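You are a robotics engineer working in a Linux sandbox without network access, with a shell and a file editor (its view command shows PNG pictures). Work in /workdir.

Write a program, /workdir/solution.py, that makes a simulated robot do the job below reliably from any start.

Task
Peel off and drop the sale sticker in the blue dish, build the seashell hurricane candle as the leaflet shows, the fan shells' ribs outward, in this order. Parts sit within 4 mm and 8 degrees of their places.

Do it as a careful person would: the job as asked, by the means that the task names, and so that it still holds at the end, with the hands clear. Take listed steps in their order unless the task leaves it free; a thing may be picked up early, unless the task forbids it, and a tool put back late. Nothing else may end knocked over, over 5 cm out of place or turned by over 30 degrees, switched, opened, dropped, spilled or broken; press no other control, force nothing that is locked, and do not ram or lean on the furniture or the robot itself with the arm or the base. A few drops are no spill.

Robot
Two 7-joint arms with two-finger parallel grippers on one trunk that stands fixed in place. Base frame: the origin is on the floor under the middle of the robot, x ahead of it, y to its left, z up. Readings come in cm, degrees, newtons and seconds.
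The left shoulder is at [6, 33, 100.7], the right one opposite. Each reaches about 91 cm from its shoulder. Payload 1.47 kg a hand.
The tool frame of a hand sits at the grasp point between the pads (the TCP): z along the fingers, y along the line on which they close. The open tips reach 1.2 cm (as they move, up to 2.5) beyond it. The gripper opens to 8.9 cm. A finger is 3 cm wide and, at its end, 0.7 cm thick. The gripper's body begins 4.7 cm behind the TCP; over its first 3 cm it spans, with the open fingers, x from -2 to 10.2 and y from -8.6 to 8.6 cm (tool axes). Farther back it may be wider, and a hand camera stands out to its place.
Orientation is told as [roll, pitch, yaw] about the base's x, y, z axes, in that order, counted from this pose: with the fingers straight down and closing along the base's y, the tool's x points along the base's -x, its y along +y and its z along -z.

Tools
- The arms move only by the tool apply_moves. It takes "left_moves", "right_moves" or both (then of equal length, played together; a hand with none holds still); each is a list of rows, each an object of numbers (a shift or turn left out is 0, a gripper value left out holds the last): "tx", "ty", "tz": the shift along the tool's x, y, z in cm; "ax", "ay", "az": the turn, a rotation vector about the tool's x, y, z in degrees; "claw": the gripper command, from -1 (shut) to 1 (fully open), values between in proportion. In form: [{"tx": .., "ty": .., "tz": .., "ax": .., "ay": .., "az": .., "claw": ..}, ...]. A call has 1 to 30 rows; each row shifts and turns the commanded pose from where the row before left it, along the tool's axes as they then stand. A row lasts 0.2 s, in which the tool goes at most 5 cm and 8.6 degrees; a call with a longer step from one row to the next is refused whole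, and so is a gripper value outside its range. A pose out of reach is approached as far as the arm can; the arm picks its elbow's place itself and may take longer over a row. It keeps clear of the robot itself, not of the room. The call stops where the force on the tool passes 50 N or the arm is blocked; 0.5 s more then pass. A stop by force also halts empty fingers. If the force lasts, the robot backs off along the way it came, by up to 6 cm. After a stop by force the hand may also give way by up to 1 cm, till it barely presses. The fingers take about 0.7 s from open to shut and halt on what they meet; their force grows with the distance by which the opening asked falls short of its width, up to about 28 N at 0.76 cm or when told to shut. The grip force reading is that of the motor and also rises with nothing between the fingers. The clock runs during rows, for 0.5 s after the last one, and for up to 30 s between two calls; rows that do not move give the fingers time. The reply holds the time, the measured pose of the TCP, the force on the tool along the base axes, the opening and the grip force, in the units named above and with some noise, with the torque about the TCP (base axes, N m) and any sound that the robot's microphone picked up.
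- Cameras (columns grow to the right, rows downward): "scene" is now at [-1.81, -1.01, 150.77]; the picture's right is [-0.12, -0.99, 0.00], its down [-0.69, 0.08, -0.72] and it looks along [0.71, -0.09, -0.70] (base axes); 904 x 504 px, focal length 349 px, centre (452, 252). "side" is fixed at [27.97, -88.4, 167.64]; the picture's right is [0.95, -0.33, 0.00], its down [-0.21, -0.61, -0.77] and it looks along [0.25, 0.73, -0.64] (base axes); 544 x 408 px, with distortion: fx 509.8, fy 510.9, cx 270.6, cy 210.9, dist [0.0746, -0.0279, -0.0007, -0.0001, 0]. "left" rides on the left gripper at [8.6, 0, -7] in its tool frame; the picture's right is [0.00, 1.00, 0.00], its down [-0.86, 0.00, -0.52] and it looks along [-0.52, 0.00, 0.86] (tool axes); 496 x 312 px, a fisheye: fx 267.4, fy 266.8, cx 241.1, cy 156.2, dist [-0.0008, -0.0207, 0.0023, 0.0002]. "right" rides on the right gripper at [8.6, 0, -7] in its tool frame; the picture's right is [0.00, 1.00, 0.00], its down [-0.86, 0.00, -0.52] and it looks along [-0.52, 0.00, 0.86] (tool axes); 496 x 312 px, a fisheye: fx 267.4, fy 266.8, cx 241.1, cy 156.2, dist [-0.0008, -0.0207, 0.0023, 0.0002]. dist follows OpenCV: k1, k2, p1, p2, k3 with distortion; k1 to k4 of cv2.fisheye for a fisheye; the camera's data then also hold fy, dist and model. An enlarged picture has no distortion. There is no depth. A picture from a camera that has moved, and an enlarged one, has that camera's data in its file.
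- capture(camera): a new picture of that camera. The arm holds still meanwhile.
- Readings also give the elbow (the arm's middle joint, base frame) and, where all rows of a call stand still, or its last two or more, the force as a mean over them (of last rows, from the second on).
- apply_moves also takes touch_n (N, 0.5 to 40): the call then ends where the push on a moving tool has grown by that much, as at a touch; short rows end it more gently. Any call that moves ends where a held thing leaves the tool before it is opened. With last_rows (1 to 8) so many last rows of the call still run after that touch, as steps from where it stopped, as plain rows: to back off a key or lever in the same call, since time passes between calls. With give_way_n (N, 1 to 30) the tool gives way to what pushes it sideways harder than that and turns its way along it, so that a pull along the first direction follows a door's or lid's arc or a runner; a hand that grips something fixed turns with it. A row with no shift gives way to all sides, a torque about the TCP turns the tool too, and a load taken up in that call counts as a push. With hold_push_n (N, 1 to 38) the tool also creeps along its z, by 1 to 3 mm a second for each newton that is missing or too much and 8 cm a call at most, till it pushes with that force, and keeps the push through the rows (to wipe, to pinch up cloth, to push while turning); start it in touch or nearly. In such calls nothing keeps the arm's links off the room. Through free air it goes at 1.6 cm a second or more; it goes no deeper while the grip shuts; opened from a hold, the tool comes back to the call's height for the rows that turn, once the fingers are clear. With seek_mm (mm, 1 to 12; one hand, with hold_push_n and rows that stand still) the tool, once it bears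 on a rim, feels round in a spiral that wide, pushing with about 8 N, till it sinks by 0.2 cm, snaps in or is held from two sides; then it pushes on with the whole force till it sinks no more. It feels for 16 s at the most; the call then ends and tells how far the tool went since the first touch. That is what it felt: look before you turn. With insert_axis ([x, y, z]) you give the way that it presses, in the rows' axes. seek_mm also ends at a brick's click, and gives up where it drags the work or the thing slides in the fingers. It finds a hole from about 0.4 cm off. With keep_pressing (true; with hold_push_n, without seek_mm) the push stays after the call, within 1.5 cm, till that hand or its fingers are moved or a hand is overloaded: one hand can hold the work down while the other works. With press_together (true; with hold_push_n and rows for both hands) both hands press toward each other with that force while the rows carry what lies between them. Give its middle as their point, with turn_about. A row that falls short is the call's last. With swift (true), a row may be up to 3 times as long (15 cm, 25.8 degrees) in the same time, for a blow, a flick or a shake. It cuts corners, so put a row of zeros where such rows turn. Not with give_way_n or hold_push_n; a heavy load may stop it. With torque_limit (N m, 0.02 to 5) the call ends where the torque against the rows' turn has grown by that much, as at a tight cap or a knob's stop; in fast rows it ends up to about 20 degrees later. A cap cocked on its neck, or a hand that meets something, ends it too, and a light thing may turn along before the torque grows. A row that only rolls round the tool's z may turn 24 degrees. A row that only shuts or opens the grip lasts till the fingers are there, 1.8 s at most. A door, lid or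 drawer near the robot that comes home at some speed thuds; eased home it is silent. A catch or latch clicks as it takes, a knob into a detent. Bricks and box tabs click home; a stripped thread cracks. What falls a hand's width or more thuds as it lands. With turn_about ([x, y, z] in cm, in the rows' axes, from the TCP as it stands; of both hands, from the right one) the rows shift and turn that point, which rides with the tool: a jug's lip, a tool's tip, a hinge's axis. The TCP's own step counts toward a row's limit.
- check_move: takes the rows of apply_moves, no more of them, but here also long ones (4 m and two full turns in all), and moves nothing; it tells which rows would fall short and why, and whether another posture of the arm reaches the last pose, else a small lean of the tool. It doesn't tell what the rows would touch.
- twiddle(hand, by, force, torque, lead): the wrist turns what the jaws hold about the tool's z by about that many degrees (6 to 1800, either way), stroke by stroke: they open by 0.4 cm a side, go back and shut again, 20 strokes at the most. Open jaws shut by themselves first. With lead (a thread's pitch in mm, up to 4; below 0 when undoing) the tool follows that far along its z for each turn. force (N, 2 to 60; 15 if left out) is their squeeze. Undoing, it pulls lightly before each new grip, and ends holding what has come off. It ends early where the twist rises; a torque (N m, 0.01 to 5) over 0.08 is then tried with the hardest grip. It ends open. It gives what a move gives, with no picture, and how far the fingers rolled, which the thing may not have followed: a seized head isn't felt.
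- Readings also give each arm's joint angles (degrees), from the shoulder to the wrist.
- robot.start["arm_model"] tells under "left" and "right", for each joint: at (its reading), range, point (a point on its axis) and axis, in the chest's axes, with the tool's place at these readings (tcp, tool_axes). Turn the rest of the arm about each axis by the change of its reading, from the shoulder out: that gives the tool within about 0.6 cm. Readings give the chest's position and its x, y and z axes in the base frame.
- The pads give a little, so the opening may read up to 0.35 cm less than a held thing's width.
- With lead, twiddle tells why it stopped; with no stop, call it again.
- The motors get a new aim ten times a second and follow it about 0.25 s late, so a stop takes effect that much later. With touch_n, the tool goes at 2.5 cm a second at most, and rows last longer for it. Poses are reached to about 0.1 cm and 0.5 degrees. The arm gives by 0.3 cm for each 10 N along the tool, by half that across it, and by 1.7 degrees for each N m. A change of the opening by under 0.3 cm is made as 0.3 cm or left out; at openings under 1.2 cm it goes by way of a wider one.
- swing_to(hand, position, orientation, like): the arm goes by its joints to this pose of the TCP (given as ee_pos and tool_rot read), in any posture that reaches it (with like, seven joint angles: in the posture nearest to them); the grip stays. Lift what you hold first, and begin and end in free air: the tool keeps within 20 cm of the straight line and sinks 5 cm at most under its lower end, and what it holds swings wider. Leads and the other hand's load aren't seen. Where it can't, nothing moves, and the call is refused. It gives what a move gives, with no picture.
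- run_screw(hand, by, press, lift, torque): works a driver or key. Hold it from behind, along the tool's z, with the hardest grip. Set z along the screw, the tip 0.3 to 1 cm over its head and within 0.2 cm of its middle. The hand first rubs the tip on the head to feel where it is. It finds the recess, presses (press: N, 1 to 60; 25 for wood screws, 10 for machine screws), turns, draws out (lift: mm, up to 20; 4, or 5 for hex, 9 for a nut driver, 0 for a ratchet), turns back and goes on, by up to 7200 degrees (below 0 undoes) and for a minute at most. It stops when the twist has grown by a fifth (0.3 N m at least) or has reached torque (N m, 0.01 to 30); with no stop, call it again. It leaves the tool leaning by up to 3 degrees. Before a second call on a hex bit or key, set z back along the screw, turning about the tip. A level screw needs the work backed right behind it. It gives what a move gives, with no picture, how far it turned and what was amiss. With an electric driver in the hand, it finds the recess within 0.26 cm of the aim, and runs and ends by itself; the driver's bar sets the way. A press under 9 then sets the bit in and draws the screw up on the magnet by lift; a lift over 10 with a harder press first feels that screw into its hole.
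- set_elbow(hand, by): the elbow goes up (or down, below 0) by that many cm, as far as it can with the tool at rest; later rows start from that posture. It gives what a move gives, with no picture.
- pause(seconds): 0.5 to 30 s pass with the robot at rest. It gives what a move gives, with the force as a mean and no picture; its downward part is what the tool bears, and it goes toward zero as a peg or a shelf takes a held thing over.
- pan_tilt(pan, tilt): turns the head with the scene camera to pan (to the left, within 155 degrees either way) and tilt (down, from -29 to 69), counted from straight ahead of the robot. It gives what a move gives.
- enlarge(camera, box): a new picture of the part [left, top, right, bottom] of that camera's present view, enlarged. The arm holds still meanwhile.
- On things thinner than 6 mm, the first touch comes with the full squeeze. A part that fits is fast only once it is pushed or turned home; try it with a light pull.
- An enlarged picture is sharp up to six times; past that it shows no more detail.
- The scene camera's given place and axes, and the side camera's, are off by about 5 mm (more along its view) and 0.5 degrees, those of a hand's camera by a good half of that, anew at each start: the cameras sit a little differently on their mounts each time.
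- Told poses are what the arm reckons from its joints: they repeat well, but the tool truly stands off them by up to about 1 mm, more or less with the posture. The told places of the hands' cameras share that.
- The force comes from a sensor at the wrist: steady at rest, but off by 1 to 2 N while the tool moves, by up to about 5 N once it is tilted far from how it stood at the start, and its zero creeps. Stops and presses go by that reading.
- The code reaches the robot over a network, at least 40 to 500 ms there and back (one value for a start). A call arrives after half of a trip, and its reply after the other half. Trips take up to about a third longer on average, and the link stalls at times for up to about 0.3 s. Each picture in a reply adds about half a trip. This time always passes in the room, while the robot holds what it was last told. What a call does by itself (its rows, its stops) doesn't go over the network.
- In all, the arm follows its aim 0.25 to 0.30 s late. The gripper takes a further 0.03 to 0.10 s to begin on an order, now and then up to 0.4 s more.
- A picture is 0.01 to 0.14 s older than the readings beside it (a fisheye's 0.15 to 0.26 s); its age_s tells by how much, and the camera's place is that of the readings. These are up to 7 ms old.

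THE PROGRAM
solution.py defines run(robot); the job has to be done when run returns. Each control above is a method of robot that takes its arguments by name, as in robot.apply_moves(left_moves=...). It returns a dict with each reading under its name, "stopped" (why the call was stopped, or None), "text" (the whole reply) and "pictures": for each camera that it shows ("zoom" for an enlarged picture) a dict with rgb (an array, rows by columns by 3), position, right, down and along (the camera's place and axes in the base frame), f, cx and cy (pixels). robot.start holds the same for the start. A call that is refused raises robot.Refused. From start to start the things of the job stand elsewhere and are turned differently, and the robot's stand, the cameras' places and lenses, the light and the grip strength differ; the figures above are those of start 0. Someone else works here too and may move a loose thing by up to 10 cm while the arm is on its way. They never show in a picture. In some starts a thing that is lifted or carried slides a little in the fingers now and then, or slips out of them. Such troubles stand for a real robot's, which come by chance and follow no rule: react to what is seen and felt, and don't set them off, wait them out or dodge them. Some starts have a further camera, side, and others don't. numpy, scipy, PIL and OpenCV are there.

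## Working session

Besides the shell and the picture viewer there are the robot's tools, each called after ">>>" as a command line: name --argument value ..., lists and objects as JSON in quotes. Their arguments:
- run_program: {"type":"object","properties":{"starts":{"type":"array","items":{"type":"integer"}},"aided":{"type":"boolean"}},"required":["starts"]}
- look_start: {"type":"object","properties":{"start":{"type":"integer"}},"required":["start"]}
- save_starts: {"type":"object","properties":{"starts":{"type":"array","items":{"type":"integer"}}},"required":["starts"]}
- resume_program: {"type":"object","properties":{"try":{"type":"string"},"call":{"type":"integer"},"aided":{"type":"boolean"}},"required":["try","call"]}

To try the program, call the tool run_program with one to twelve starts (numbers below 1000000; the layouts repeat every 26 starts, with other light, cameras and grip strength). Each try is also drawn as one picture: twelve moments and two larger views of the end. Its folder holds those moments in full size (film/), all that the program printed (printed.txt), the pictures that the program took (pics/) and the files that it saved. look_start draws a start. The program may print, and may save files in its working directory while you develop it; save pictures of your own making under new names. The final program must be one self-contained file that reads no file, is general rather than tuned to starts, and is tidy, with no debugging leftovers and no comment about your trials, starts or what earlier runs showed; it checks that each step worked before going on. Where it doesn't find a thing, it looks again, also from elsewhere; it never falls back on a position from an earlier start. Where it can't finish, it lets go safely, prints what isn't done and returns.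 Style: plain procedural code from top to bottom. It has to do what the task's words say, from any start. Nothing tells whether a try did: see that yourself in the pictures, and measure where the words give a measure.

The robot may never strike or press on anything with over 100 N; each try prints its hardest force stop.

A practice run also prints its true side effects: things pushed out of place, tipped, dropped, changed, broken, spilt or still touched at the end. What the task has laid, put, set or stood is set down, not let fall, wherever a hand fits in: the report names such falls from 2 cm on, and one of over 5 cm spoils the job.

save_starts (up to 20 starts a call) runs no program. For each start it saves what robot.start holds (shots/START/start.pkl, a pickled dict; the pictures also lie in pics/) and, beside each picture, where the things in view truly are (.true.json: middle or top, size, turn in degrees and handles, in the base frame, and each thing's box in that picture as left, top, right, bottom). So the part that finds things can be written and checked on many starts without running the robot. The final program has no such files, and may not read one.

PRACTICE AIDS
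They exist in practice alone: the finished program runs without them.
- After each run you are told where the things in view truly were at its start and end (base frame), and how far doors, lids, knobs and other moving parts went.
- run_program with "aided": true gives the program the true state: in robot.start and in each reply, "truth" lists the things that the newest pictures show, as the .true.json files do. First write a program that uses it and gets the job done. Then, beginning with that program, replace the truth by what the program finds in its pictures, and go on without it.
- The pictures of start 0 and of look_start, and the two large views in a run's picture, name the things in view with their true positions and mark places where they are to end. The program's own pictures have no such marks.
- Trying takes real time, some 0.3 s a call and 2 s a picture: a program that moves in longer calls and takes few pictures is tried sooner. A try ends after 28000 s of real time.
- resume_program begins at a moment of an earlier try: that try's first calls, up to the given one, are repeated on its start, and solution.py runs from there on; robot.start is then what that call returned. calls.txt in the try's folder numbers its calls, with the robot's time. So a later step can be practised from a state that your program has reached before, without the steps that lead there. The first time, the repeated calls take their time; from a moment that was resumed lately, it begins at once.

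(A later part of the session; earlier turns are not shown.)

>>> run_program --starts '[41,44,46,47,52,55]' --aided true

```text
start 41: the program ran to its end; ended at 1310 s after 852 calls; force stops 0; side effects: none; picture: runs/023_start41/film.png
truly, at the start (base frame, cm): sale sticker middle [46.7, -9.5, 97.9], turned 150.0 degrees; blue dish middle [47.6, 30.1, 93.2], turned -90.0 degrees; wax bed middle [54.3, 3.9, 93.4], turned -90.0 degrees; pink fan shell middle [61.6, 33.4, 94.4], turned -90.0 degrees; brown spiral shell middle [56.1, 39.8, 93.8], turned -29.0 degrees; pink fan shell middle [61.6, 27.8, 94.4], turned -90.0 degrees; brown spiral shell middle [68.9, 22.4, 93.8], turned -23.0 degrees; pink fan shell middle [61.6, 22.2, 94.4], turned -90.0 degrees; brown spiral shell middle [49.6, 39.4, 93.8], turned -134.0 degrees; pink fan shell middle [61.7, 16.6, 94.4], turned -90.0 degrees; brown spiral shell middle [55.8, 16.6, 95.0], turned -90.0 degrees; small glass middle [45.1, -12.1, 95.3], turned 150.0 degrees; tall orange candle middle [46.8, 20.9, 95.9], turned 60.0 degrees; glass chimney middle [56.0, -31.1, 97.9], turned 3.0 degrees; project board middle [54.3, 3.9, 92.1], turned -90.0 degrees; wax pouring pitcher middle [54.0, 52.0, 99.1], turned -130.0 degrees
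truly, at the end (base frame, cm): sale sticker middle [47.6, 29.5, 92.9], turned -180.0 degrees; blue dish middle [47.6, 30.1, 93.2], turned -90.0 degrees; wax bed middle [54.5, 3.9, 93.4], turned -89.0 degrees; pink fan shell middle [54.6, -0.9, 95.6], turned 1.0 degrees; brown spiral shell middle [51.2, 7.1, 96.2], turned 78.0 degrees; pink fan shell middle [49.7, 3.8, 95.6], turned -89.0 degrees; brown spiral shell middle [51.3, 0.6, 96.2], turned -8.0 degrees; pink fan shell middle [59.2, 4.0, 95.6], turned 90.0 degrees; brown spiral shell middle [57.7, 7.3, 96.2], turned -88.0 degrees; pink fan shell middle [54.5, 8.7, 95.6], turned -179.0 degrees; brown spiral shell middle [57.8, 0.7, 96.2], turned 10.0 degrees; small glass middle [54.6, 3.9, 96.5], turned 124.0 degrees; tall orange candle middle [54.5, 4.0, 97.8], turned -108.0 degrees; glass chimney middle [54.4, 3.8, 99.4], turned -34.0 degrees; wax pouring pitcher middle [54.0, 52.0, 99.1], turned -130.0 degrees; trivet middle [54.0, 52.0, 91.9], turned -90.0 degrees
truly, parts that move: kitchen scale tare button slides from 0 (shut) to 2 (open) mm: -0 at the start, -0 to -0 on the way, -0 at the end; top linen drawer unit drawer slides from 0 (shut) to 475 (open) mm: -0 at the start, -0 to -0 on the way, -0 at the end
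Trouble: the sticker didn't come off
Trouble: the spiral left the fingers
Trouble: the candle left the fingers
Trouble: the chimney left the fingers
The hurricane candle is built.

start 44: the program ran to its end; ended at 1153 s after 802 calls; force stops 0; side effects: none; picture: runs/023_start44/film.png
truly, at the start (base frame, cm): sale sticker middle [69.7, -19.8, 97.9], turned 83.0 degrees; blue dish middle [51.1, 23.7, 93.2], turned 135.0 degrees; wax bed middle [58.8, -1.0, 93.4], turned -90.0 degrees; pink fan shell middle [66.2, 28.5, 94.4], turned -90.0 degrees; brown spiral shell middle [60.3, 28.5, 95.0], turned -90.0 degrees; pink fan shell middle [66.2, 22.9, 94.4], turned -90.0 degrees; brown spiral shell middle [72.8, 17.1, 93.8], turned 27.0 degrees; pink fan shell middle [66.2, 17.3, 94.4], turned -90.0 degrees; brown spiral shell middle [60.3, 17.3, 95.0], turned -90.0 degrees; pink fan shell middle [66.2, 11.7, 94.4], turned -90.0 degrees; brown spiral shell middle [60.3, 11.7, 95.0], turned -90.0 degrees; small glass middle [66.7, -19.4, 95.3], turned 83.0 degrees; tall orange candle middle [51.8, 13.0, 95.9], turned -90.0 degrees; glass chimney middle [54.3, -31.5, 98.2], turned -176.0 degrees; kettle lid middle [60.1, 74.4, 112.5], turned to -0.0 degrees (shut 0.0, open 82.0); kettle switch middle [50.4, 69.2, 94.8], turned to 0.0 degrees (shut 0.0, open 14.0)
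truly, at the end (base frame, cm): sale sticker middle [51.0, 23.1, 92.9], turned 179.0 degrees; blue dish middle [51.1, 23.7, 93.2], turned 135.0 degrees; wax bed middle [58.9, -1.0, 93.4], turned -90.0 degrees; pink fan shell middle [59.0, -5.7, 95.6], turned 0.0 degrees; brown spiral shell middle [55.8, -4.3, 96.2], turned -94.0 degrees; pink fan shell middle [54.2, -1.1, 95.6], turned -90.0 degrees; brown spiral shell middle [62.2, -4.2, 96.2], turned 149.0 degrees; pink fan shell middle [63.7, -1.0, 95.6], turned 90.0 degrees; brown spiral shell middle [62.2, 2.3, 96.2], turned -104.0 degrees; pink fan shell middle [59.0, 3.7, 95.6], turned -179.0 degrees; brown spiral shell middle [55.7, 2.3, 96.2], turned -179.0 degrees; small glass middle [58.9, -1.0, 96.5], turned -107.0 degrees; tall orange candle middle [59.1, -1.0, 97.8], turned -44.0 degrees; glass chimney middle [58.9, -1.1, 99.4], turned 80.0 degrees; wax pouring pitcher middle [59.0, 47.0, 99.1], turned -130.0 degrees; kettle switch middle [50.4, 69.2, 94.8], turned to 0.0 degrees (shut 0.0, open 14.0)
truly, parts that move: kettle lid turns from 0 (shut) to 82 (open) degrees: -0 at the start, -0 to -0 on the way, -0 at the end; kettle switch turns from 0 (shut) to 14 (open) degrees: 0 at the start, 0 to 0 on the way, 0 at the end; kitchen scale tare button slides from 0 (shut) to 2 (open) mm: -0 at the start, -0 to -0 on the way, -0 at the end
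Trouble: the left hand stopped on its way: the arm fell short
Trouble: the right hand stopped on its way: the arm fell short
Trouble: the spiral left the fingers
Trouble: the candle left the fingers
Trouble: the chimney left the fingers
The hurricane candle is built.

start 46: the program ran to its end; ended at 1692 s after 994 calls; force stops 0; side effects: none; picture: runs/023_start46/film.png
truly, at the start (base frame, cm): sale sticker middle [49.4, -16.4, 97.9], turned -123.0 degrees; blue dish middle [52.9, 29.9, 93.2], turned -178.0 degrees; wax bed middle [58.8, -1.0, 93.4], turned -90.0 degrees; pink fan shell middle [66.2, 28.5, 94.4], turned -90.0 degrees; brown spiral shell middle [65.3, 35.2, 93.8], turned -116.0 degrees; pink fan shell middle [66.2, 22.9, 94.4], turned -90.0 degrees; brown spiral shell middle [60.3, 22.9, 95.0], turned -90.0 degrees; pink fan shell middle [66.2, 17.3, 94.4], turned -90.0 degrees; brown spiral shell middle [60.3, 17.3, 95.0], turned -90.0 degrees; pink fan shell middle [66.2, 11.7, 94.4], turned -90.0 degrees; brown spiral shell middle [60.3, 11.7, 95.0], turned -90.0 degrees; small glass middle [51.9, -18.1, 95.3], turned -123.0 degrees; tall orange candle middle [67.9, -17.3, 95.9], turned -152.0 degrees; glass chimney middle [63.9, -36.4, 97.9], turned -165.0 degrees; project board middle [58.8, -1.0, 92.1], turned -90.0 degrees
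truly, at the end (base frame, cm): sale sticker middle [53.5, 29.4, 92.9], turned -163.0 degrees; blue dish middle [52.9, 30.0, 93.2], turned -178.0 degrees; wax bed middle [58.9, -1.0, 93.4], turned -91.0 degrees; pink fan shell middle [58.9, -5.7, 95.6], turned -1.0 degrees; brown spiral shell middle [62.3, 2.2, 96.2], turned -103.0 degrees; pink fan shell middle [63.7, -1.1, 95.6], turned 89.0 degrees; brown spiral shell middle [62.2, -4.2, 96.2], turned -65.0 degrees; pink fan shell middle [54.2, -1.0, 95.6], turned -90.0 degrees; brown spiral shell middle [55.7, -4.1, 96.2], turned -103.0 degrees; pink fan shell middle [59.0, 3.8, 95.6], turned 179.0 degrees; brown spiral shell middle [55.7, 2.3, 96.2], turned 14.0 degrees; small glass middle [58.9, -1.0, 96.5], turned -104.0 degrees; tall orange candle middle [58.8, -0.9, 97.8], turned -88.0 degrees; glass chimney middle [59.3, -39.0, 97.7], turned -166.0 degrees; wax pouring pitcher middle [59.0, 47.0, 99.1], turned -130.0 degrees; kettle switch middle [50.4, 69.2, 94.8], turned to 0.0 degrees (shut 0.0, open 14.0)
truly, parts that move: kettle switch turns from 0 (shut) to 14 (open) degrees: 0 at the start, 0 to 0 on the way, 0 at the end; kitchen scale tare button slides from 0 (shut) to 2 (open) mm: -0 at the start, -0 to -0 on the way, -0 at the end
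Trouble: the sticker didn't come off
Trouble: the spiral left the fingers
Trouble: the spiral isn't where it was
Trouble: the spiral isn't where it was
Trouble: the spiral isn't where it was
Trouble: the candle left the fingers
Trouble: no grip was found
Trouble: the chimney left the fingers
Not done: chimney

start 47: the program ran to its end; ended at 2060 s after 1180 calls; force stops 0; side effects: none; picture: runs/023_start47/film.png
truly, at the start (base frame, cm): sale sticker middle [53.5, -33.6, 97.9], turned 46.0 degrees; blue dish middle [51.1, 19.0, 93.2], turned -103.0 degrees; wax bed middle [55.8, -14.0, 93.4], turned 176.0 degrees; pink fan shell middle [66.3, 20.6, 94.4], turned -89.0 degrees; brown spiral shell middle [69.8, 20.7, 95.0], turned -38.0 degrees; pink fan shell middle [66.4, 15.0, 94.4], turned -89.0 degrees; brown spiral shell middle [74.4, 8.8, 93.8], turned -81.0 degrees; pink fan shell middle [66.5, 9.4, 94.4], turned -89.0 degrees; brown spiral shell middle [55.5, 9.8, 95.0], turned 105.0 degrees; pink fan shell middle [66.5, 3.8, 94.4], turned -89.0 degrees; brown spiral shell middle [70.0, 6.8, 95.0], turned -123.0 degrees; small glass middle [51.3, -31.5, 95.3], turned 46.0 degrees; tall orange candle middle [52.1, 4.9, 95.9], turned -89.0 degrees; glass chimney middle [64.3, -37.7, 98.2], turned -98.0 degrees; kettle switch middle [50.4, 59.2, 94.8], turned to 0.0 degrees (shut 0.0, open 14.0); kettle lid middle [60.1, 64.4, 112.5], turned to -0.0 degrees (shut 0.0, open 82.0)
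truly, at the end (base frame, cm): sale sticker middle [51.3, 18.4, 92.9], turned 161.0 degrees; blue dish middle [51.4, 19.2, 93.2], turned -109.0 degrees; wax bed middle [55.7, -13.9, 93.4], turned 176.0 degrees; pink fan shell middle [55.4, -18.6, 95.6], turned -4.0 degrees; brown spiral shell middle [52.7, -10.4, 96.2], turned -129.0 degrees; pink fan shell middle [51.0, -13.6, 95.6], turned -94.0 degrees; brown spiral shell middle [59.2, -10.9, 96.2], turned -116.0 degrees; pink fan shell middle [56.0, -9.2, 95.6], turned 176.0 degrees; brown spiral shell middle [58.7, -17.4, 96.2], turned 72.0 degrees; pink fan shell middle [60.4, -14.2, 95.6], turned 86.0 degrees; brown spiral shell middle [52.3, -16.9, 96.2], turned -157.0 degrees; small glass middle [55.8, -13.9, 96.5], turned -103.0 degrees; tall orange candle middle [54.7, -29.0, 95.7], turned -57.0 degrees; glass chimney middle [64.3, -37.7, 98.2], turned -98.0 degrees; kettle switch middle [50.4, 59.2, 94.8], turned to 0.0 degrees (shut 0.0, open 14.0); wax pouring pitcher middle [59.0, 37.0, 99.1], turned -130.0 degrees
truly, parts that move: kettle switch turns from 0 (shut) to 14 (open) degrees: 0 at the start, 0 to 0 on the way, 0 at the end; kettle lid turns from 0 (shut) to 82 (open) degrees: -0 at the start, -0 to -0 on the way, -0 at the end; kitchen scale tare button slides from 0 (shut) to 2 (open) mm: -0 at the start, -0 to -0 on the way, -0 at the end
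Trouble: the left hand stopped on its way: the arm fell short
Trouble: the spiral left the fingers
Trouble: the spiral isn't where it was
Trouble: the candle left the fingers
Trouble: no grip was found
Trouble: the left hand stopped on its way: stopped in row 3 (left hand): the force on the tool changed by as much as was asked; the commanded pose now lies on the row's line, as far along as the tool got
Trouble: the candle isn't where it was
Trouble: the candle isn't where it was
Not done: candle, chimney

start 52: the program ran to its end; ended at 1337 s after 845 calls; force stops 0; side effects: none; picture: runs/023_start52/film.png
truly, at the start (base frame, cm): sale sticker middle [42.2, -21.3, 97.9], turned -132.0 degrees; blue dish middle [45.6, 27.4, 93.1], turned 4.0 degrees; wax bed middle [53.8, -6.0, 93.4], turned -90.0 degrees; pink fan shell middle [61.2, 23.5, 94.4], turned -90.0 degrees; brown spiral shell middle [54.6, 29.1, 93.8], turned -178.0 degrees; pink fan shell middle [61.2, 17.9, 94.4], turned -90.0 degrees; brown spiral shell middle [68.1, 13.8, 93.8], turned -176.0 degrees; pink fan shell middle [61.2, 12.3, 94.4], turned -90.0 degrees; brown spiral shell middle [51.8, 14.0, 95.0], turned -135.0 degrees; pink fan shell middle [61.2, 6.7, 94.4], turned -90.0 degrees; brown spiral shell middle [50.7, 19.4, 95.0], turned -113.0 degrees; small glass middle [44.4, -23.3, 95.3], turned -132.0 degrees; tall orange candle middle [46.8, 8.0, 95.9], turned -90.0 degrees; glass chimney middle [60.5, -40.7, 97.8], turned -64.0 degrees; project board middle [53.8, -6.0, 92.1], turned -90.0 degrees; whelk shell middle [71.0, -7.8, 92.3], turned 64.0 degrees
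truly, at the end (base frame, cm): sale sticker middle [45.6, 28.1, 92.5], turned -180.0 degrees; blue dish middle [45.6, 27.5, 93.1], turned 4.0 degrees; wax bed middle [53.8, -6.0, 93.4], turned -90.0 degrees; pink fan shell middle [53.8, -10.8, 95.6], turned 0.0 degrees; brown spiral shell middle [50.5, -9.2, 96.2], turned 126.0 degrees; pink fan shell middle [49.1, -6.1, 95.6], turned -90.0 degrees; brown spiral shell middle [50.5, -2.7, 96.2], turned -69.0 degrees; pink fan shell middle [53.8, -1.3, 95.6], turned -180.0 degrees; brown spiral shell middle [57.0, -2.8, 96.2], turned -159.0 degrees; pink fan shell middle [58.5, -6.1, 95.6], turned 90.0 degrees; brown spiral shell middle [57.1, -9.2, 96.2], turned -8.0 degrees; small glass middle [53.7, -5.9, 96.5], turned -137.0 degrees; tall orange candle middle [53.6, -5.9, 97.8], turned -11.0 degrees; glass chimney middle [53.7, -6.1, 99.4], turned -126.0 degrees; wax pouring pitcher middle [54.0, 42.0, 99.1], turned -130.0 degrees; kettle switch middle [45.4, 64.2, 94.8], turned to 0.0 degrees (shut 0.0, open 14.0)
truly, parts that move: kettle switch turns from 0 (shut) to 14 (open) degrees: 0 at the start, 0 to 0 on the way, 0 at the end; kitchen scale tare button slides from 0 (shut) to 2 (open) mm: -0 at the start, -0 to -0 on the way, -0 at the end; top linen drawer unit drawer slides from 0 (shut) to 475 (open) mm: -0 at the start, -0 to -0 on the way, -0 at the end
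Trouble: the sticker didn't come off
Trouble: the spiral left the fingers
Trouble: the candle left the fingers
Trouble: the chimney left the fingers
Trouble: the chimney isn't where it was set
The hurricane candle is built.

start 55: the program ran to its end; ended at 3754 s after 1698 calls; force stops 0; side effects: none; picture: runs/023_start55/film.png
truly, at the start (base frame, cm): sale sticker middle [44.7, -24.0, 97.9], turned -164.0 degrees; blue dish middle [45.5, 20.5, 93.2], turned -63.0 degrees; wax bed middle [53.8, -6.0, 93.4], turned -90.0 degrees; pink fan shell middle [61.2, 23.5, 94.4], turned -90.0 degrees; brown spiral shell middle [58.7, 29.9, 93.8], turned -63.0 degrees; pink fan shell middle [61.2, 17.9, 94.4], turned -90.0 degrees; brown spiral shell middle [71.2, 12.2, 93.8], turned -36.0 degrees; pink fan shell middle [61.2, 12.3, 94.4], turned -90.0 degrees; brown spiral shell middle [51.9, 9.4, 95.0], turned -25.0 degrees; pink fan shell middle [61.2, 6.7, 94.4], turned -90.0 degrees; brown spiral shell middle [66.1, 12.3, 93.8], turned 83.0 degrees; small glass middle [45.5, -26.9, 95.3], turned -164.0 degrees; tall orange candle middle [46.8, 8.0, 95.9], turned -90.0 degrees; glass chimney middle [60.1, -39.0, 97.9], turned 1.0 degrees; project board middle [53.8, -6.0, 92.1], turned -90.0 degrees
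truly, at the end (base frame, cm): sale sticker middle [45.5, 19.9, 92.9], turned -180.0 degrees; blue dish middle [45.5, 20.5, 93.2], turned -63.0 degrees; wax bed middle [53.8, -6.0, 93.4], turned -90.0 degrees; pink fan shell middle [53.9, -1.2, 95.6], turned 180.0 degrees; brown spiral shell middle [57.1, -9.2, 96.2], turned -86.0 degrees; pink fan shell middle [53.8, -10.7, 95.6], turned 0.0 degrees; brown spiral shell middle [50.6, -2.7, 96.2], turned 83.0 degrees; pink fan shell middle [49.0, -5.9, 95.6], turned -90.0 degrees; brown spiral shell middle [57.0, -2.7, 96.2], turned -84.0 degrees; pink fan shell middle [58.6, -6.0, 95.6], turned 90.0 degrees; brown spiral shell middle [50.5, -9.2, 96.2], turned 24.0 degrees; small glass middle [53.9, -5.9, 96.5], turned 134.0 degrees; tall orange candle middle [53.9, -6.1, 97.8], turned -132.0 degrees; glass chimney middle [53.9, -6.0, 99.4], turned 20.0 degrees; wax pouring pitcher middle [54.0, 42.0, 99.1], turned -130.0 degrees; kettle switch middle [45.4, 64.2, 94.8], turned to 0.0 degrees (shut 0.0, open 14.0)
truly, parts that move: kettle switch turns from 0 (shut) to 14 (open) degrees: 0 at the start, 0 to 0 on the way, 0 at the end; kitchen scale tare button slides from 0 (shut) to 2 (open) mm: -0 at the start, -0 to -0 on the way, -0 at the end; right hot plate heat dial turns from 210 (shut) to 0 (open) degrees: 210 at the start, 210 to 210 on the way, 210 at the end
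Trouble: the sticker didn't come off
Trouble: the spiral left the fingers
Trouble: the candle left the fingers
Trouble: the chimney left the fingers
The hurricane candle is built.
```

```bash
cd /workdir && ls && wc -l p*.py && cat dev.py
```

```text
__pycache__
base.py
cal.pkl
cal0.npy
data.py
dev.py
e1.py
e2.py
e3.py
e4.py
e5.py
e6.py
ed.py
ex1.py
ex2.py
ex3.py
ex4.py
ex5.py
ex6.py
ex7.py
ex8.py
ex9.py
kin.py
lg.sh
meas1.py
mk.py
mk.sh
mont.py
o1.txt
o2.txt
off.py
p0_head.py
p1_shapes.py
p2_vision.py
p3_world.py
p4_move.py
p5_find.py
p6_plan.py
p7_job.py
pics
runs
sh.py
shots
solution.py
start0
t1.py
t10.py
t11.py
t12.py
t13.py
t14.py
t15.py
t2.py
t20.py
t21.py
t22.py
t23.py
t24.py
t25.py
t26.py
t27.py
t28.py
t3.py
t4.py
t5.py
t6.py
t7.py
t8.py
t9.py
tab.py
tab.txt
tab2.py
v
vis.py
   77 p0_head.py
  120 p1_shapes.py
  154 p2_vision.py
  124 p3_world.py
  145 p4_move.py
  434 p5_find.py
  167 p6_plan.py
  420 p7_job.py
 1641 total


# ---- development logging
import time as _time, pickle as _pickle, traceback as _tb
np.set_printoptions(precision=2,suppress=True,linewidth=200)
D={'truth':None,'n':0,'log':None}
_NAME={'fan':'fan shell','spiral':'spiral','glass':'small glass','candle':'candle','chimney':'chimney','dish':'blue dish','bed':'wax bed'}
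_HC={'fan':2.2,'spiral':2.8,'glass':3.1,'candle':3.75,'chimney':6,'dish':.95,'bed':0}
def _log(*a):
    if D['log'] is None: D['log']=open('log.txt','w')
    print('%4.0f'%S['reading']['time'],*a,file=D['log'],flush=True)
def _err(t,R=None):
    T=D['truth']
    if not T or not t: return ''
    T=T['things'] if isinstance(T,dict) else T
    c=t['p']+t['Q'][:,2]*_HC[t['kind']]; L=[x for x in T if _NAME[t['kind']] in x['name'] and 'size' in x]
    if not L: return 'err?'
    b=min(L,key=lambda x:length(c-x['centre'])); e=c-b['centre']
    return 'err%s t%.0f/%s'%(e if R is None else e@R,tilt_of(t['Q']),b['tilt'])+(' yaw%.0f'%wrap(azimuth(t['Q'][:,0])-b['yaw']-270,90 if t['kind']=='bed' else 360) if t['kind'] in('bed','fan') or t.get('sticker') else '')
def _draw(tag,views,ths):
    D['n']+=1; ims=[]
    for v in views:
        im=v['rgb'].astype(float); im=(im*(240/np.percentile(im,98))).clip(0,255).astype('uint8')
        im[cv2.morphologyEx(v['hidden'].astype('uint8'),cv2.MORPH_GRADIENT,np.ones((2,2)))>0]=(0,200,0)
        for t in ths:
            if t and t['kind'] in OUTLINE:
                u,T=projected(t['kind'],v,t['p'][None],t['Q'][None])
                for a,b in zip(u[0],T[0]):
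                    if abs(b)>1e-3 and abs(a)<3000:
                        b=b*scale_of(v)*.25; cv2.line(im,(int((a-b).real*8),int((a-b).imag*8)),(int((a+b).real*8),int((a+b).imag*8)),(0,60,255),1,cv2.LINE_AA,3)
        ims.append(im[:496,204:700] if im.shape[1]>800 and tag!='survey' else im[:496])
    if ims: cv2.imwrite('d%03d_%s.jpg'%(D['n'],tag),np.hstack([np.pad(i,((0,496-len(i)),(0,0),(0,0))) for i in ims])[:,:,::-1],[1,88])
    return '#%d'%D['n']
def _dump(tag,views,thing):
    V=[{k:(cv2.imencode('.png',x)[1] if k=='rgb' else x) for k,x in v.items() if isinstance(k,str) and k not in('colours',)} for v in views]
    _pickle.dump((V,thing,{k:x for k,x in S.items() if k not in('robot','lenses')},D['truth']),open('d%03d_%s.pkl'%(D['n'],tag),'wb'))
class _Proxy:
    def __init__(s,r): s.r=r; s.start=r.start; s.Refused=r.Refused
    def __getattr__(s,n):
        def f(**k):
            r=getattr(s.r,n)(**k); D['truth']=r.get('truth',D['truth']); D['calls']=D.get('calls',0)+1
            if 'seek_mm' in k: _log('   SEEK',(r['stopped'] or '')[30:70],[l[-40:] for l in r['text'].split('\n') if 'since' in l])
            elif n=='set_elbow': D['elb']=D.get('elb',0)+1; D['elb']<4 and _log('   ELBOW',k['hand'],S['reading'][k['hand']+'_elbow'],r[k['hand']+'_elbow'],'%.1f s'%(r['time']-S['reading']['time']),r['stopped'])
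            elif r.get('stopped') and D.get('quiet'): D['touches'].append('z%.2f F%s'%(r[D['hand']+'_ee_pos'][2],(np.array(r[D['hand']+'_contact_force'])@D['goal']['Q']).round(1)))
            elif r.get('stopped'): _log('   STOP',r['stopped'][11:70],[(r[h+'_ee_pos'],r[h+'_contact_force']) for h in SHOULDER if h+'_moves' in k])
            if 'heard' in r.get('text',''): _log('   HEARD',[l for l in r['text'].split('\n') if 'heard' in l])
            return r
        return f
def _wrap(name,after=None,before=None):
    f=globals()[name]
    def g(*a,**k):
        x=before(*a,**k) if before else None
        r=f(*a,**k)
        if after: after(r,x,*a,**k)
        return r
    globals()[name]=g
def _sc(t): return '%.2f'%t['score'] if t else 'None'
_wrap('settle',lambda r,x,*a,**k:D.update(last=r))
_wrap('sight',lambda r,x,t,v:(_log('  sight',t['kind'],_sc(r),_sc(D['last']),'moved %.2f'%length(centre_of(r)-centre_of(t)) if r else '',_err(r or t),_draw('sight',v,[r or t])),_dump('sight',v,t)))
_wrap('measure_held',lambda r,x,h,v:(_log('  held',_sc(D['last']),'before',x[0],'after',_err(held(h),pose(h)[1]),_draw('held',v,[held(h)])),_dump('held',v,(h,x[1]))),lambda h,v:(_err(held(h),pose(h)[1]),dict(S['held'][h])))
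_wrap('measure_bed',lambda r,x,v:(_log('  bed',r,_sc(D['last']),'moved',(S['bed']['p']-x['p'])[:2],_err(S['bed']),_draw('bed',v,[S['bed']])),_dump('bed',v,x)) if not r or D['last']['score']<.35 or length(S['bed']['p']-x['p'])>.15 else 0,lambda v:S['bed'])
_wrap('in_seat',lambda r,x,k,v:(_log('  in_seat',k,bool(r),r and sits_in(r,seat(k)),_sc(D['last']),'off',centre_of(D['last'])-centre_of(seat(k)),'tilt %.0f'%tilt_of(D['last']['Q']),'seat',_err(seat(k)),_draw('in',v,[D['last']])),_dump('in',v,seat(k))))
_wrap('inspect',lambda r,x,t:_log('  inspect',_sc(t),centre_of(t),'->',_sc(r),_sc(D['last']),_err(r or t),'az %.0f'%azimuth(D['last']['Q'][:,2]),_draw('inspect',D['views'][-2:],[D['last']])))
_wrap('look',lambda r,x,*a:D.update(views=(D.get('views',[])+r)[-8:]))
_wrap('calibrate',lambda r,x,h:_log('  calibrate',h,'%.2f'%S['calibrated'][h],S['correction'][h]))
_wrap('search',lambda r,x,areas:(_log(' search',*['%s %s %s'%(t['kind'][:2],_sc(t),centre_of(t).round(0).astype(int)) for t in S['loose'] if t['name']>x[0]],S['seated']),[_draw('survey',v,S['loose']) for v,_,_ in areas]),lambda areas:[S['named']]+[(D.update(n=D['n']+1),_dump('area',v,(m,h))) for v,m,h in areas])
_wrap('pick',None,lambda pl:_log('PICK call',D['calls'],pl['hand'],pl['thing']['kind'],pl['thing'].get('seat',''),centre_of(pl['thing']).round(1),'tilt %.0f'%tilt_of(pl['thing']['Q']),'->',pl['goal'].get('seat',pl['goal']['p']),'side',camera_sides(pl['thing']['kind'])[pl['grip'][0]],GRIP[pl['thing']['kind']][3][pl['grip'][1]][:5],'cost %.1f'%pl['cost']))
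_wrap('roll_clear',None,lambda pl:_log('ROLL call',D['calls'],pl['hand'],centre_of(pl['thing']),pl['way'],GRIP['astride'][3][pl['grip'][1]]))
_wrap('set_jaws',lambda r,x,h,w:_log('  jaws',h,w,'->',opening(h),x,'F',S['reading'][h+'_contact_force']),lambda h,w:('foot %.2f'%held(h)['p'][2]+' '+_err(held(h))) if held(h) and w else '')
_wrap('lower',lambda r,x,h,g,s,a=0:(_log('  lower',a@g['Q'] if np.any(a) else '',r,'high %.2f'%(held(h)['p']-g['p'])[2],*D['touches']),D.update(quiet=0)),lambda h,g,*a:D.update(quiet=1,touches=[],goal=g,hand=h))
_wrap('is_down',lambda r,x,h,g:(_log('  is_down',r,'high %.2f'%(held(h)['p']-g['p'])[2],_err(held(h)),_draw('down',D['views'][-2:],[held(h)])),_dump('down',D['views'][-2:],(h,x,g))),lambda h,g:dict(S['held'][h]))
_wrap('recover',None,lambda:D.update(quiet=0) or _log('TROUBLE',_tb.format_exc().strip().split('\n')[-1],[l.split(', in ')[-1] for l in _tb.format_exc().split('\n') if ', in ' in l and not l.endswith(' g')]))
_wrap('drop_sticker',lambda r,x:_log('STICKER',S['sticker'],'%.3f'%D['share'],pose('left')[0],S['reading']['left_tool_rot'],[(t['name'][:7],t['centre']) for t in (D['truth']['things'] if isinstance(D['truth'],dict) else D['truth'] or []) if 'size' in t and ('sticker' in t['name'] or 'blue dish' in t['name'])],_draw('dish',D['views'][-2:],[])))
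_wrap('share',lambda r,x,*a:D.update(share=np.max(r)))
_wrap('peel',lambda r,x:_log('PEEL',S['sticker'],'left %.2f'%D['share'],opening('left'),_draw('peel',D['views'][-2:],[held('right')])))
_rec=recover
def recover():
    _rec()
    if S['troubles']>=8: S['troubles']=99
DROP=['glass','spiral','candle','chimney']
_send=send
def send(hand,rows,**o):
    L=S['held'][hand]
    if L and L['kind'] in DROP and len(rows)>=5 and not o and max(abs(r.get(k,0)) for r in rows for k in('tx','ty','tz'))>2:
        rng=np.random.default_rng(int(S['reading']['time']*100)); DROP.remove(L['kind']); k=int(rng.integers(0,min(len(rows)-2,6)))
        rows=[dict(r) for r in rows[:k+3]]; rows[k]['claw']=claw(opening(hand)+1)
        _send(hand,rows); _send(hand,[{'claw':-1.}]); _log('DROPPED',L['kind'],'row',k,pose(hand)[0])
        return 'forced drop'
    return _send(hand,rows,**o)
_run=run
def run(robot):
    t0=_time.process_time()
    try: _run(_Proxy(robot))
    except Exception: _log('CRASH',_tb.format_exc()); print(_tb.format_exc()[-600:])
    _log('END',undone(),'troubles',S['troubles'],'cpu %.0f'%(_time.process_time()-t0))
```

```bash
cd /workdir && cat p0_head.py p3_world.py p4_move.py
```

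```text
"""Seashell hurricane candle: peel the sticker, then set fans, spirals, glass, candle and chimney.

Lengths are in cm and angles in degrees, in the robot's base frame. A thing is a dict with its kind,
its foot point "p" and its axes "Q" (the third column points from the foot to the top).
"""
import cv2
import numpy as np
from scipy.ndimage import map_coordinates
from scipy.optimize import least_squares, linear_sum_assignment
from scipy.spatial.transform import Rotation

UP = np.array([0.0, 0.0, 1.0])
COUNTER, BOARD, RACK, BED_FLOOR, WAX = 91.0, 92.2, 93.2, 93.4, 94.6
SHOULDER = {"left": np.array([6, 33, 100.7]), "right": np.array([6, -33, 100.7])}
LENS, LENS_AXIS = np.array([8.6, 0, -7]), np.array([-0.517, 0, 0.856])
MIDDLE = {"bed": 1.2, "laden bed": 1.2, "board": 0, "dish": 1, "fan": 2.6, "spiral": 2.8, "glass": 4, "candle": 3.75, "chimney": 8}
S = {}


# ---------------------------------------------------------------- geometry

def turn(vector):
    return Rotation.from_rotvec(np.radians(vector)).as_matrix()


def yawed(angle):
    return turn(np.multiply.outer(angle, UP))


def heading(angle):
    return np.stack([np.cos(np.radians(angle)), np.sin(np.radians(angle)), np.zeros(np.shape(angle))], -1)


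def azimuth(v):
    return np.degrees(np.arctan2(v[..., 1], v[..., 0]))


def wrap(angle, period=360):
    return (angle + period / 2) % period - period / 2


def length(v):
    return np.linalg.norm(v, axis=-1)


def unit(v):
    return v / (length(v)[..., None] + 1e-9)


def tilt_of(Q):
    return np.degrees(np.arccos(np.clip(Q[..., 2, 2], -1, 1)))


def leaning(towards, tilt):
    return yawed(towards) @ turn(np.multiply.outer(tilt, [0, 1, 0]))


def grid(*ranges):
    return np.stack(np.meshgrid(*ranges, indexing="ij"), -1).reshape(-1, len(ranges))


def span(middle, half, step):
    return middle + step * np.arange(-int(half / step), int(half / step) + 1)



def centre_of(thing):
    return thing["p"] + thing["Q"][:, 2] * MIDDLE[thing["kind"]]


def carried(thing, p, Q):
    """A thing that is given in the axes Q at p, in the base frame."""
    return dict(thing, p=p + Q @ thing["p"], Q=Q @ thing["Q"])


def relative(thing, p, Q):
    return dict(thing, p=(thing["p"] - p) @ Q, Q=Q.T @ thing["Q"])

# ---------------------------------------------------------------- what stands where, and the room round it
# A body is a stack of discs (x, y, height, radius) in the thing's own axes.

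BODY = {kind: np.array(discs, float) for kind, discs in {
    "bed": [(0, 0, 1.2, 7.5)],
    "dish": [(0, 0, 0, 3), (0, 0, 2, 4.3)],
    "fan": [(0, y, h, 0.5) for y, h in ((-0.4, 0), (0.4, 0), (-1.4, 2.5), (1.4, 2.5), (-1.4, 3.7), (-0.7, 4.3), (0, 4.4), (0.7, 4.3), (1.4, 3.7))],
    "spiral": [(0, 0, h, r) for h, r in ((0, 0.6), (1.4, 0.65), (2.5, 1.05), (3.3, 1), (4.4, 0.7), (5.6, 0.3))],
    "glass": [(0, 0, h, 2.8) for h in (0, 3.1, 6.2)],
    "candle": [(0, 0, h, 2.25) for h in (0, 2.3, 4.6, 6.9)] + [(0, 0, 7.6, 0.2)],
    "chimney": [(0, 0, h, 6.4) for h in (0, 6, 12)],
}.items()}
SEATS = ([dict(kind="fan", p=heading(a) * 4.6, Q=yawed(a), sunk=1.2) for a in (0, 90, 180, 270)]
         + [dict(kind="spiral", p=heading(a) * 4.6, Q=yawed(a), sunk=1.2) for a in (45, 135, 225, 315)]
         + [dict(kind=kind, p=UP * z, Q=np.eye(3), sunk=sunk) for kind, z, sunk in (("glass", 0, 1.2), ("candle", 0.6, 5.6), ("chimney", 0, 1.2))])
RACK_SEATS = ([dict(kind="fan", p=hole + [5.95, 0, 0], Q=yawed(180), sunk=1) for hole in RACK_HOLES]
              + [dict(kind="spiral", p=hole, Q=np.eye(3), sunk=1) for hole in RACK_HOLES])
PITCHER = np.array([(1, 49, 105.6, 5.6), (-3.5, 44, 104.5, 2.2), (0, 48, 93, 9.2)])


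def laden_bed_outline(eye):
    """The outline of the bed with its base, and with the shells and the glass that have been set in it."""
    parts = [[np.repeat(a, len(eye), 0) for a in OUTLINE["bed"](eye)], OUTLINE["base"](eye)]
    for place in [SEATS[k] for k in S["seated"] if k < 9]:
        P, T = OUTLINE[place["kind"]]((eye - place["p"]) @ place["Q"])
        parts.append((P @ place["Q"].T + place["p"], T @ place["Q"].T * (P[..., 2:] > 1.2)))
    return [np.concatenate(a, 1) for a in zip(*parts)]


OUTLINE["laden bed"] = laden_bed_outline


def on_board(x, y, z):
    """Base frame points from places along the board's axes, at the level z."""
    x, y, z = np.broadcast_arrays(x, y, z)
    return np.stack([x, y, z - BOARD], -1) @ S["board"]["Q"].T + S["board"]["p"]


def level(points, margin=0):
    """Height of the counter, the board, the rack or the bed under the points."""
    x, y, _ = np.moveaxis((points - S["board"]["p"]) @ S["board"]["Q"], -1, 0)
    board = (abs(x) < 11.3 + margin) & (abs(y) < 33 + margin)
    rack = (abs(x - 4.45) < 5.45 + margin) & (abs(y - 21.1) < 10.8 + margin)
    bed = length((points - S["bed"]["p"])[..., :2]) < 7.5 + margin
    return np.select([bed, rack, board], [WAX, RACK, BOARD], COUNTER)


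def safe_level(points):
    """Like level, but higher behind and beside the work, where the leaflet, the tray, the scale and the kitchen's things stand."""
    x, y, _ = np.moveaxis((points - S["board"]["p"]) @ S["board"]["Q"], -1, 0)
    tall = (x > 14.5 + 0.5 * (points[..., 2] - COUNTER)) & (y < -13) | (x > 27) | (x > -20) & (abs(y) > 55)
    tray, scale = (x > 12.7) & (y < 14.2), np.hypot(np.clip(15.6 - x, 0, None), np.clip(27.9 - y, 0, None)) < 1.6
    return np.select([tall, x > 22.5, scale, tray], [115, COUNTER + 4, COUNTER + 2.3, COUNTER + 2], level(points, 0.2))


def seat(number):
    return carried(dict(SEATS[number], seat=number), S["bed"]["p"], S["bed"]["Q"])


def target(number):
    """Where the hand brings a seat's part. A fan is let go leaning a little inward, as it is apt to tip toward its ribs,
    and the glass's rim stops the fingers just short of the candle's seat."""
    place = seat(number)
    short, lean = 1.1 * (place["kind"] == "candle"), -1.5 * (place["kind"] == "fan")
    return dict(place, p=place["p"] + short * UP + 0.02 * -lean * place["Q"][:, 0], Q=place["Q"] @ turn([0, lean, 0]), sunk=place["sunk"] - short)


def others(thing=None):
    """Everything that stands on the counter or in the bed, except the thing."""
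    number = thing and thing.get("seat")
    name = thing and thing.get("name")
    return [t for t in S["loose"] if t["name"] != name] + [seat(k) for k in S["seated"] if k != number]


def surface_of(thing):
    discs = BODY[thing["kind"]]
    points = discs[:, None, :3] + discs[:, None, 3:] * heading(np.arange(0, 360, 30))
    return points.reshape(-1, 3) @ thing["Q"].T + thing["p"]


def columns(things):
    """The things as upright columns (x, y, top, radius)."""
    rows = [np.c_[on_board(*PITCHER[:, :3].T), PITCHER[:, 3]]]
    for t in things + [S["bed"]]:
        discs = BODY[t["kind"]]
        rows.append(np.c_[discs[:, :3] @ t["Q"].T + t["p"] + np.outer(discs[:, 3], UP) * length(t["Q"][2, :2]), discs[:, 3]])
    return np.vstack(rows)


def clearance(points, things):
    """The least distance of each batch of points from the things."""
    least = np.full(points.shape[:-2], 9.0)
    low, high = points.reshape(-1, 3).min(0), points.reshape(-1, 3).max(0)
    for x, y, top, radius in columns(things):
        if top > low[2] - 3 and low[0] - 3 - radius < x < high[0] + 3 + radius and low[1] - 3 - radius < y < high[1] + 3 + radius:
            beside, above = np.hypot(points[..., 0] - x, points[..., 1] - y) - radius, points[..., 2] - top
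            least = np.minimum(least, (np.maximum(beside, above) + 0.3 * np.clip(np.minimum(beside, above), 0, None)).min(-1))
    return least


def tip_length(width):
    return 2.5 - 5.75 * (1 - np.sqrt(1 - ((width / 2 - 0.8) / 5.75) ** 2))


def gripper_boxes(width):
    """The gripper as boxes (low corner, high corner) in the tool's axes; the fingers come first."""
    a, e = width / 2, tip_length(width)
    finger = [((-1.55, a, e - 1), (1.6, a + 0.7, e)), ((-1.55, a, e - 4.2), (1.6, a + 1.4, e - 1)),
              ((-1.6, a + 1, e - 5), (1.6, a + 2.8, e - 3)), ((-1.6, a + 1, -7), (1.6, min(8.6, a + 4.9), e - 4.5))]
    body = [((-2.2, -5.2, -7.7), (2.2, 5.2, -4.7)), ((-4.5, -5.2, -25), (4.5, 5.2, -7.7)), ((3, -2.3, -11), (10.4, 2.3, -4.7))]
    return np.vstack([finger, np.multiply(finger, [1, -1, 1]), body])


def gripper_points(width):
    clouds = []
    for (low, high), step in zip(gripper_boxes(width), [0.8, 1.1, 1.7, 2] * 2 + [2.6, 4.6, 2.5]):
        cloud = grid(*[np.linspace(a, b, 1 + int(np.ceil(abs(b - a) / step))) for a, b in zip(low, high)])
        clouds.append(cloud[(np.isclose(cloud, low) | np.isclose(cloud, high)).sum(1) >= 1 + (cloud[:, 2] < high[2] - 0.01)])
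    return np.vstack(clouds)


def placed(points, p, R):
    return points @ np.swapaxes(R, -1, -2) + p[..., None, :]

# ---------------------------------------------------------------- moving the arms

PARKED = {"left": (np.array([24, 44, 118.0]), 100), "right": (np.array([24, -44, 118.0]), -100)}


def tool_axes(camera_side, lean=0):
    """Fingers down and the camera toward camera_side; a lean above 0 lowers the camera."""
    return leaning(camera_side, lean) * [1, -1, -1]


def pose(hand):
    turned = Rotation.from_euler("xyz", S["reading"][hand + "_tool_rot"], degrees=True).as_matrix()
    return np.array(S["reading"][hand + "_ee_pos"], float), turned * [-1, 1, -1]


def opening(hand):
    return max(0.0, S["reading"][hand + "_opening"])


def held(hand):
    return S["held"][hand] and carried(S["held"][hand], *pose(hand))


def arm_links(hand):
    """Point clouds whose hulls hold the arm's links."""
    model, R, shift, joints = S["arm_model"][hand], np.eye(3), np.array(S["reading"]["chest position"]), []
    for point, axis, at, now in zip(model["point"], model["axis"], model["at"], S["reading"][hand + "_joint angles"]):
        joints.append((R @ point + shift, R @ axis))
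        Q = turn(np.multiply(axis, now - at))
        R, shift = R @ Q, shift + R @ (point - Q @ point)
    (upper, _), (elbow, _), (wrist, forearm), _, (flange, _) = joints[2:]
    corners = [SHOULDER[hand], upper, elbow, wrist + forearm * (forearm @ (elbow - wrist)), wrist, flange - 10 * pose(hand)[1][:, 2], flange]
    ball = 5.5 * unit(grid(*[[-1, 0, 1]] * 3))
    return [np.vstack([a + ball, b + ball]) for a, b in zip(corners, corners[1:])]


def stretch(hand, p, R):
    """The wrist's distance from the shoulder (64.8 at most) and the last joint's turn from the middle of its range."""
    d = np.einsum("...i,...ij->...j", p - SHOULDER[hand], R) - [0, 0, 24.68]
    return np.hypot(d[..., 2], length(d[..., :2]) - 7.6), abs(azimuth(d))


def within_reach(hand, p, R):
    """The orientation, leaned outward as far as the arm needs to reach p."""
    leaned = turn(np.outer(np.arange(0, 41, 1), unit(np.cross(p - SHOULDER[hand], UP)))) @ R
    return leaned[np.argmax(stretch(hand, p, leaned)[0] < 64.1)]


def between(hand, start, end, step):
    """Poses a row apart, from start to end, that keep the last joint off its stop."""
    ends = []
    for p, R in (start, end):
        axis = np.cross(R[:, 2], UP)
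        tilt = unit(axis) * np.degrees(np.arctan2(length(axis), -R[2, 2]))
        ahead = azimuth(p - 24.68 * R[:, 2] - SHOULDER[hand])
        ends.append(np.r_[p, tilt, ahead + wrap(azimuth((turn(tilt).T @ R)[:, 0]) - ahead)])
    change = ends[1] - ends[0]
    if length(change[:2]) < 6 and abs(wrap(change[6])) < 20:
        change[6] = wrap(change[6])
    count = int(max(length(change[:3]) / step, (length(change[3:6]) + abs(change[6])) / 8.3)) + 1
    return [(x[:3], turn(x[3:6]) @ tool_axes(x[6])) for x in ends[0] + np.outer(np.arange(1, count + 1) / count, change)]


def send(hand, rows, **options):
    S["reading"] = S["robot"].apply_moves(**{hand + "_moves": rows}, **options)
    return S["reading"]["stopped"]


def claw(width):
    return float(np.clip(width / 8.89 * 2 - 1, -1, 1))


def set_jaws(hand, width):
    send(hand, [{"claw": claw(width)}])


def wait():
    S["reading"] = S["robot"].pause(seconds=0.5)


def move(hand, goals, step=4.5, width=None, **options):
    """Goes through the poses; returns why it stopped early, or None."""
    rows, (p, R) = [], pose(hand)
    for goal in goals:
        for next_p, next_R in between(hand, (p, R), goal, step):
            change = np.r_[(next_p - p) @ R, np.degrees(Rotation.from_matrix(R.T @ next_R).as_rotvec())]
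            rows.append(dict(zip(("tx", "ty", "tz", "ax", "ay", "az"), map(float, change))))
            p, R = next_p, next_R
    if width is not None:
        rows[0]["claw"] = claw(width)
    for first in range(0, len(rows), 30):
        if send(hand, rows[first:first + 30], **options):
            return S["reading"]["stopped"]
    if length(pose(hand)[0] - p) > 0.7 or np.trace(pose(hand)[1].T @ R) < 2.995:
        return "the arm fell short"


def check(condition, trouble):
    if not condition:
        raise RuntimeError(trouble)


def go(hand, goals, **options):
    stopped = move(hand, goals, **options)
    check(not stopped, f"the {hand} hand stopped on its way: {stopped}")


def rise(hand, by, step=4.5):
    p, R = pose(hand)
    return move(hand, [(p + by * UP, within_reach(hand, p + by * UP, R))], step)


def travel(hand, p, R, width=None):
    """Goes up, across at the lowest height that clears everything, and down to the pose; ends with the elbow up."""
    (p0, R0), load = pose(hand), S["held"][hand]
    points = np.vstack([gripper_points(opening(hand)), gripper_points(width or opening(hand))] + ([surface_of(load)] if load else []))
    for z in max(p0[2], p[2]) + np.arange(0, 30):
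        above = [np.r_[p0[:2], z], np.r_[p[:2], z]]
        across = [(above[0], R0)] + between(hand, (above[0], R0), (above[1], R), 4.4)
        across = [(a, within_reach(hand, a, B)) for a, B in across]
        cloud = placed(points, *map(np.array, zip(*across)))
        if S["unsure"]:
            if cloud[..., 2].min() > 107:
                break
        elif cloud[..., 2].min() > 99 and clearance(cloud, others(load)).min() > 1.2 and (cloud[..., 2] > safe_level(cloud)).all():
            break
    up, down = [[(a, within_reach(hand, a, B)) for a, B in between(hand, *leg, 4.4)[:-1]] for leg in (((p0, R0), (above[0], R0)), ((above[1], R), (p, R)))]
    if width is not None and z > p0[2] + 0.5:
        go(hand, up + across[:1])
        up, across = [], across[1:]
    go(hand, up + across + down + [(p, R)], width=width)
    aside = unit(np.cross(p - 24.68 * R[:, 2] - SHOULDER[hand], UP))
    if abs((S["reading"][hand + "_elbow"] - SHOULDER[hand]) @ aside) > 5:
        S["reading"] = S["robot"].set_elbow(hand=hand, by=20)


def park(hand):
    p, side = PARKED[hand]
    if length(pose(hand)[0] - p) > 2:
        travel(hand, p, tool_axes(side))


def other_hand(hand):
    return "left" if hand == "right" else "right"
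```

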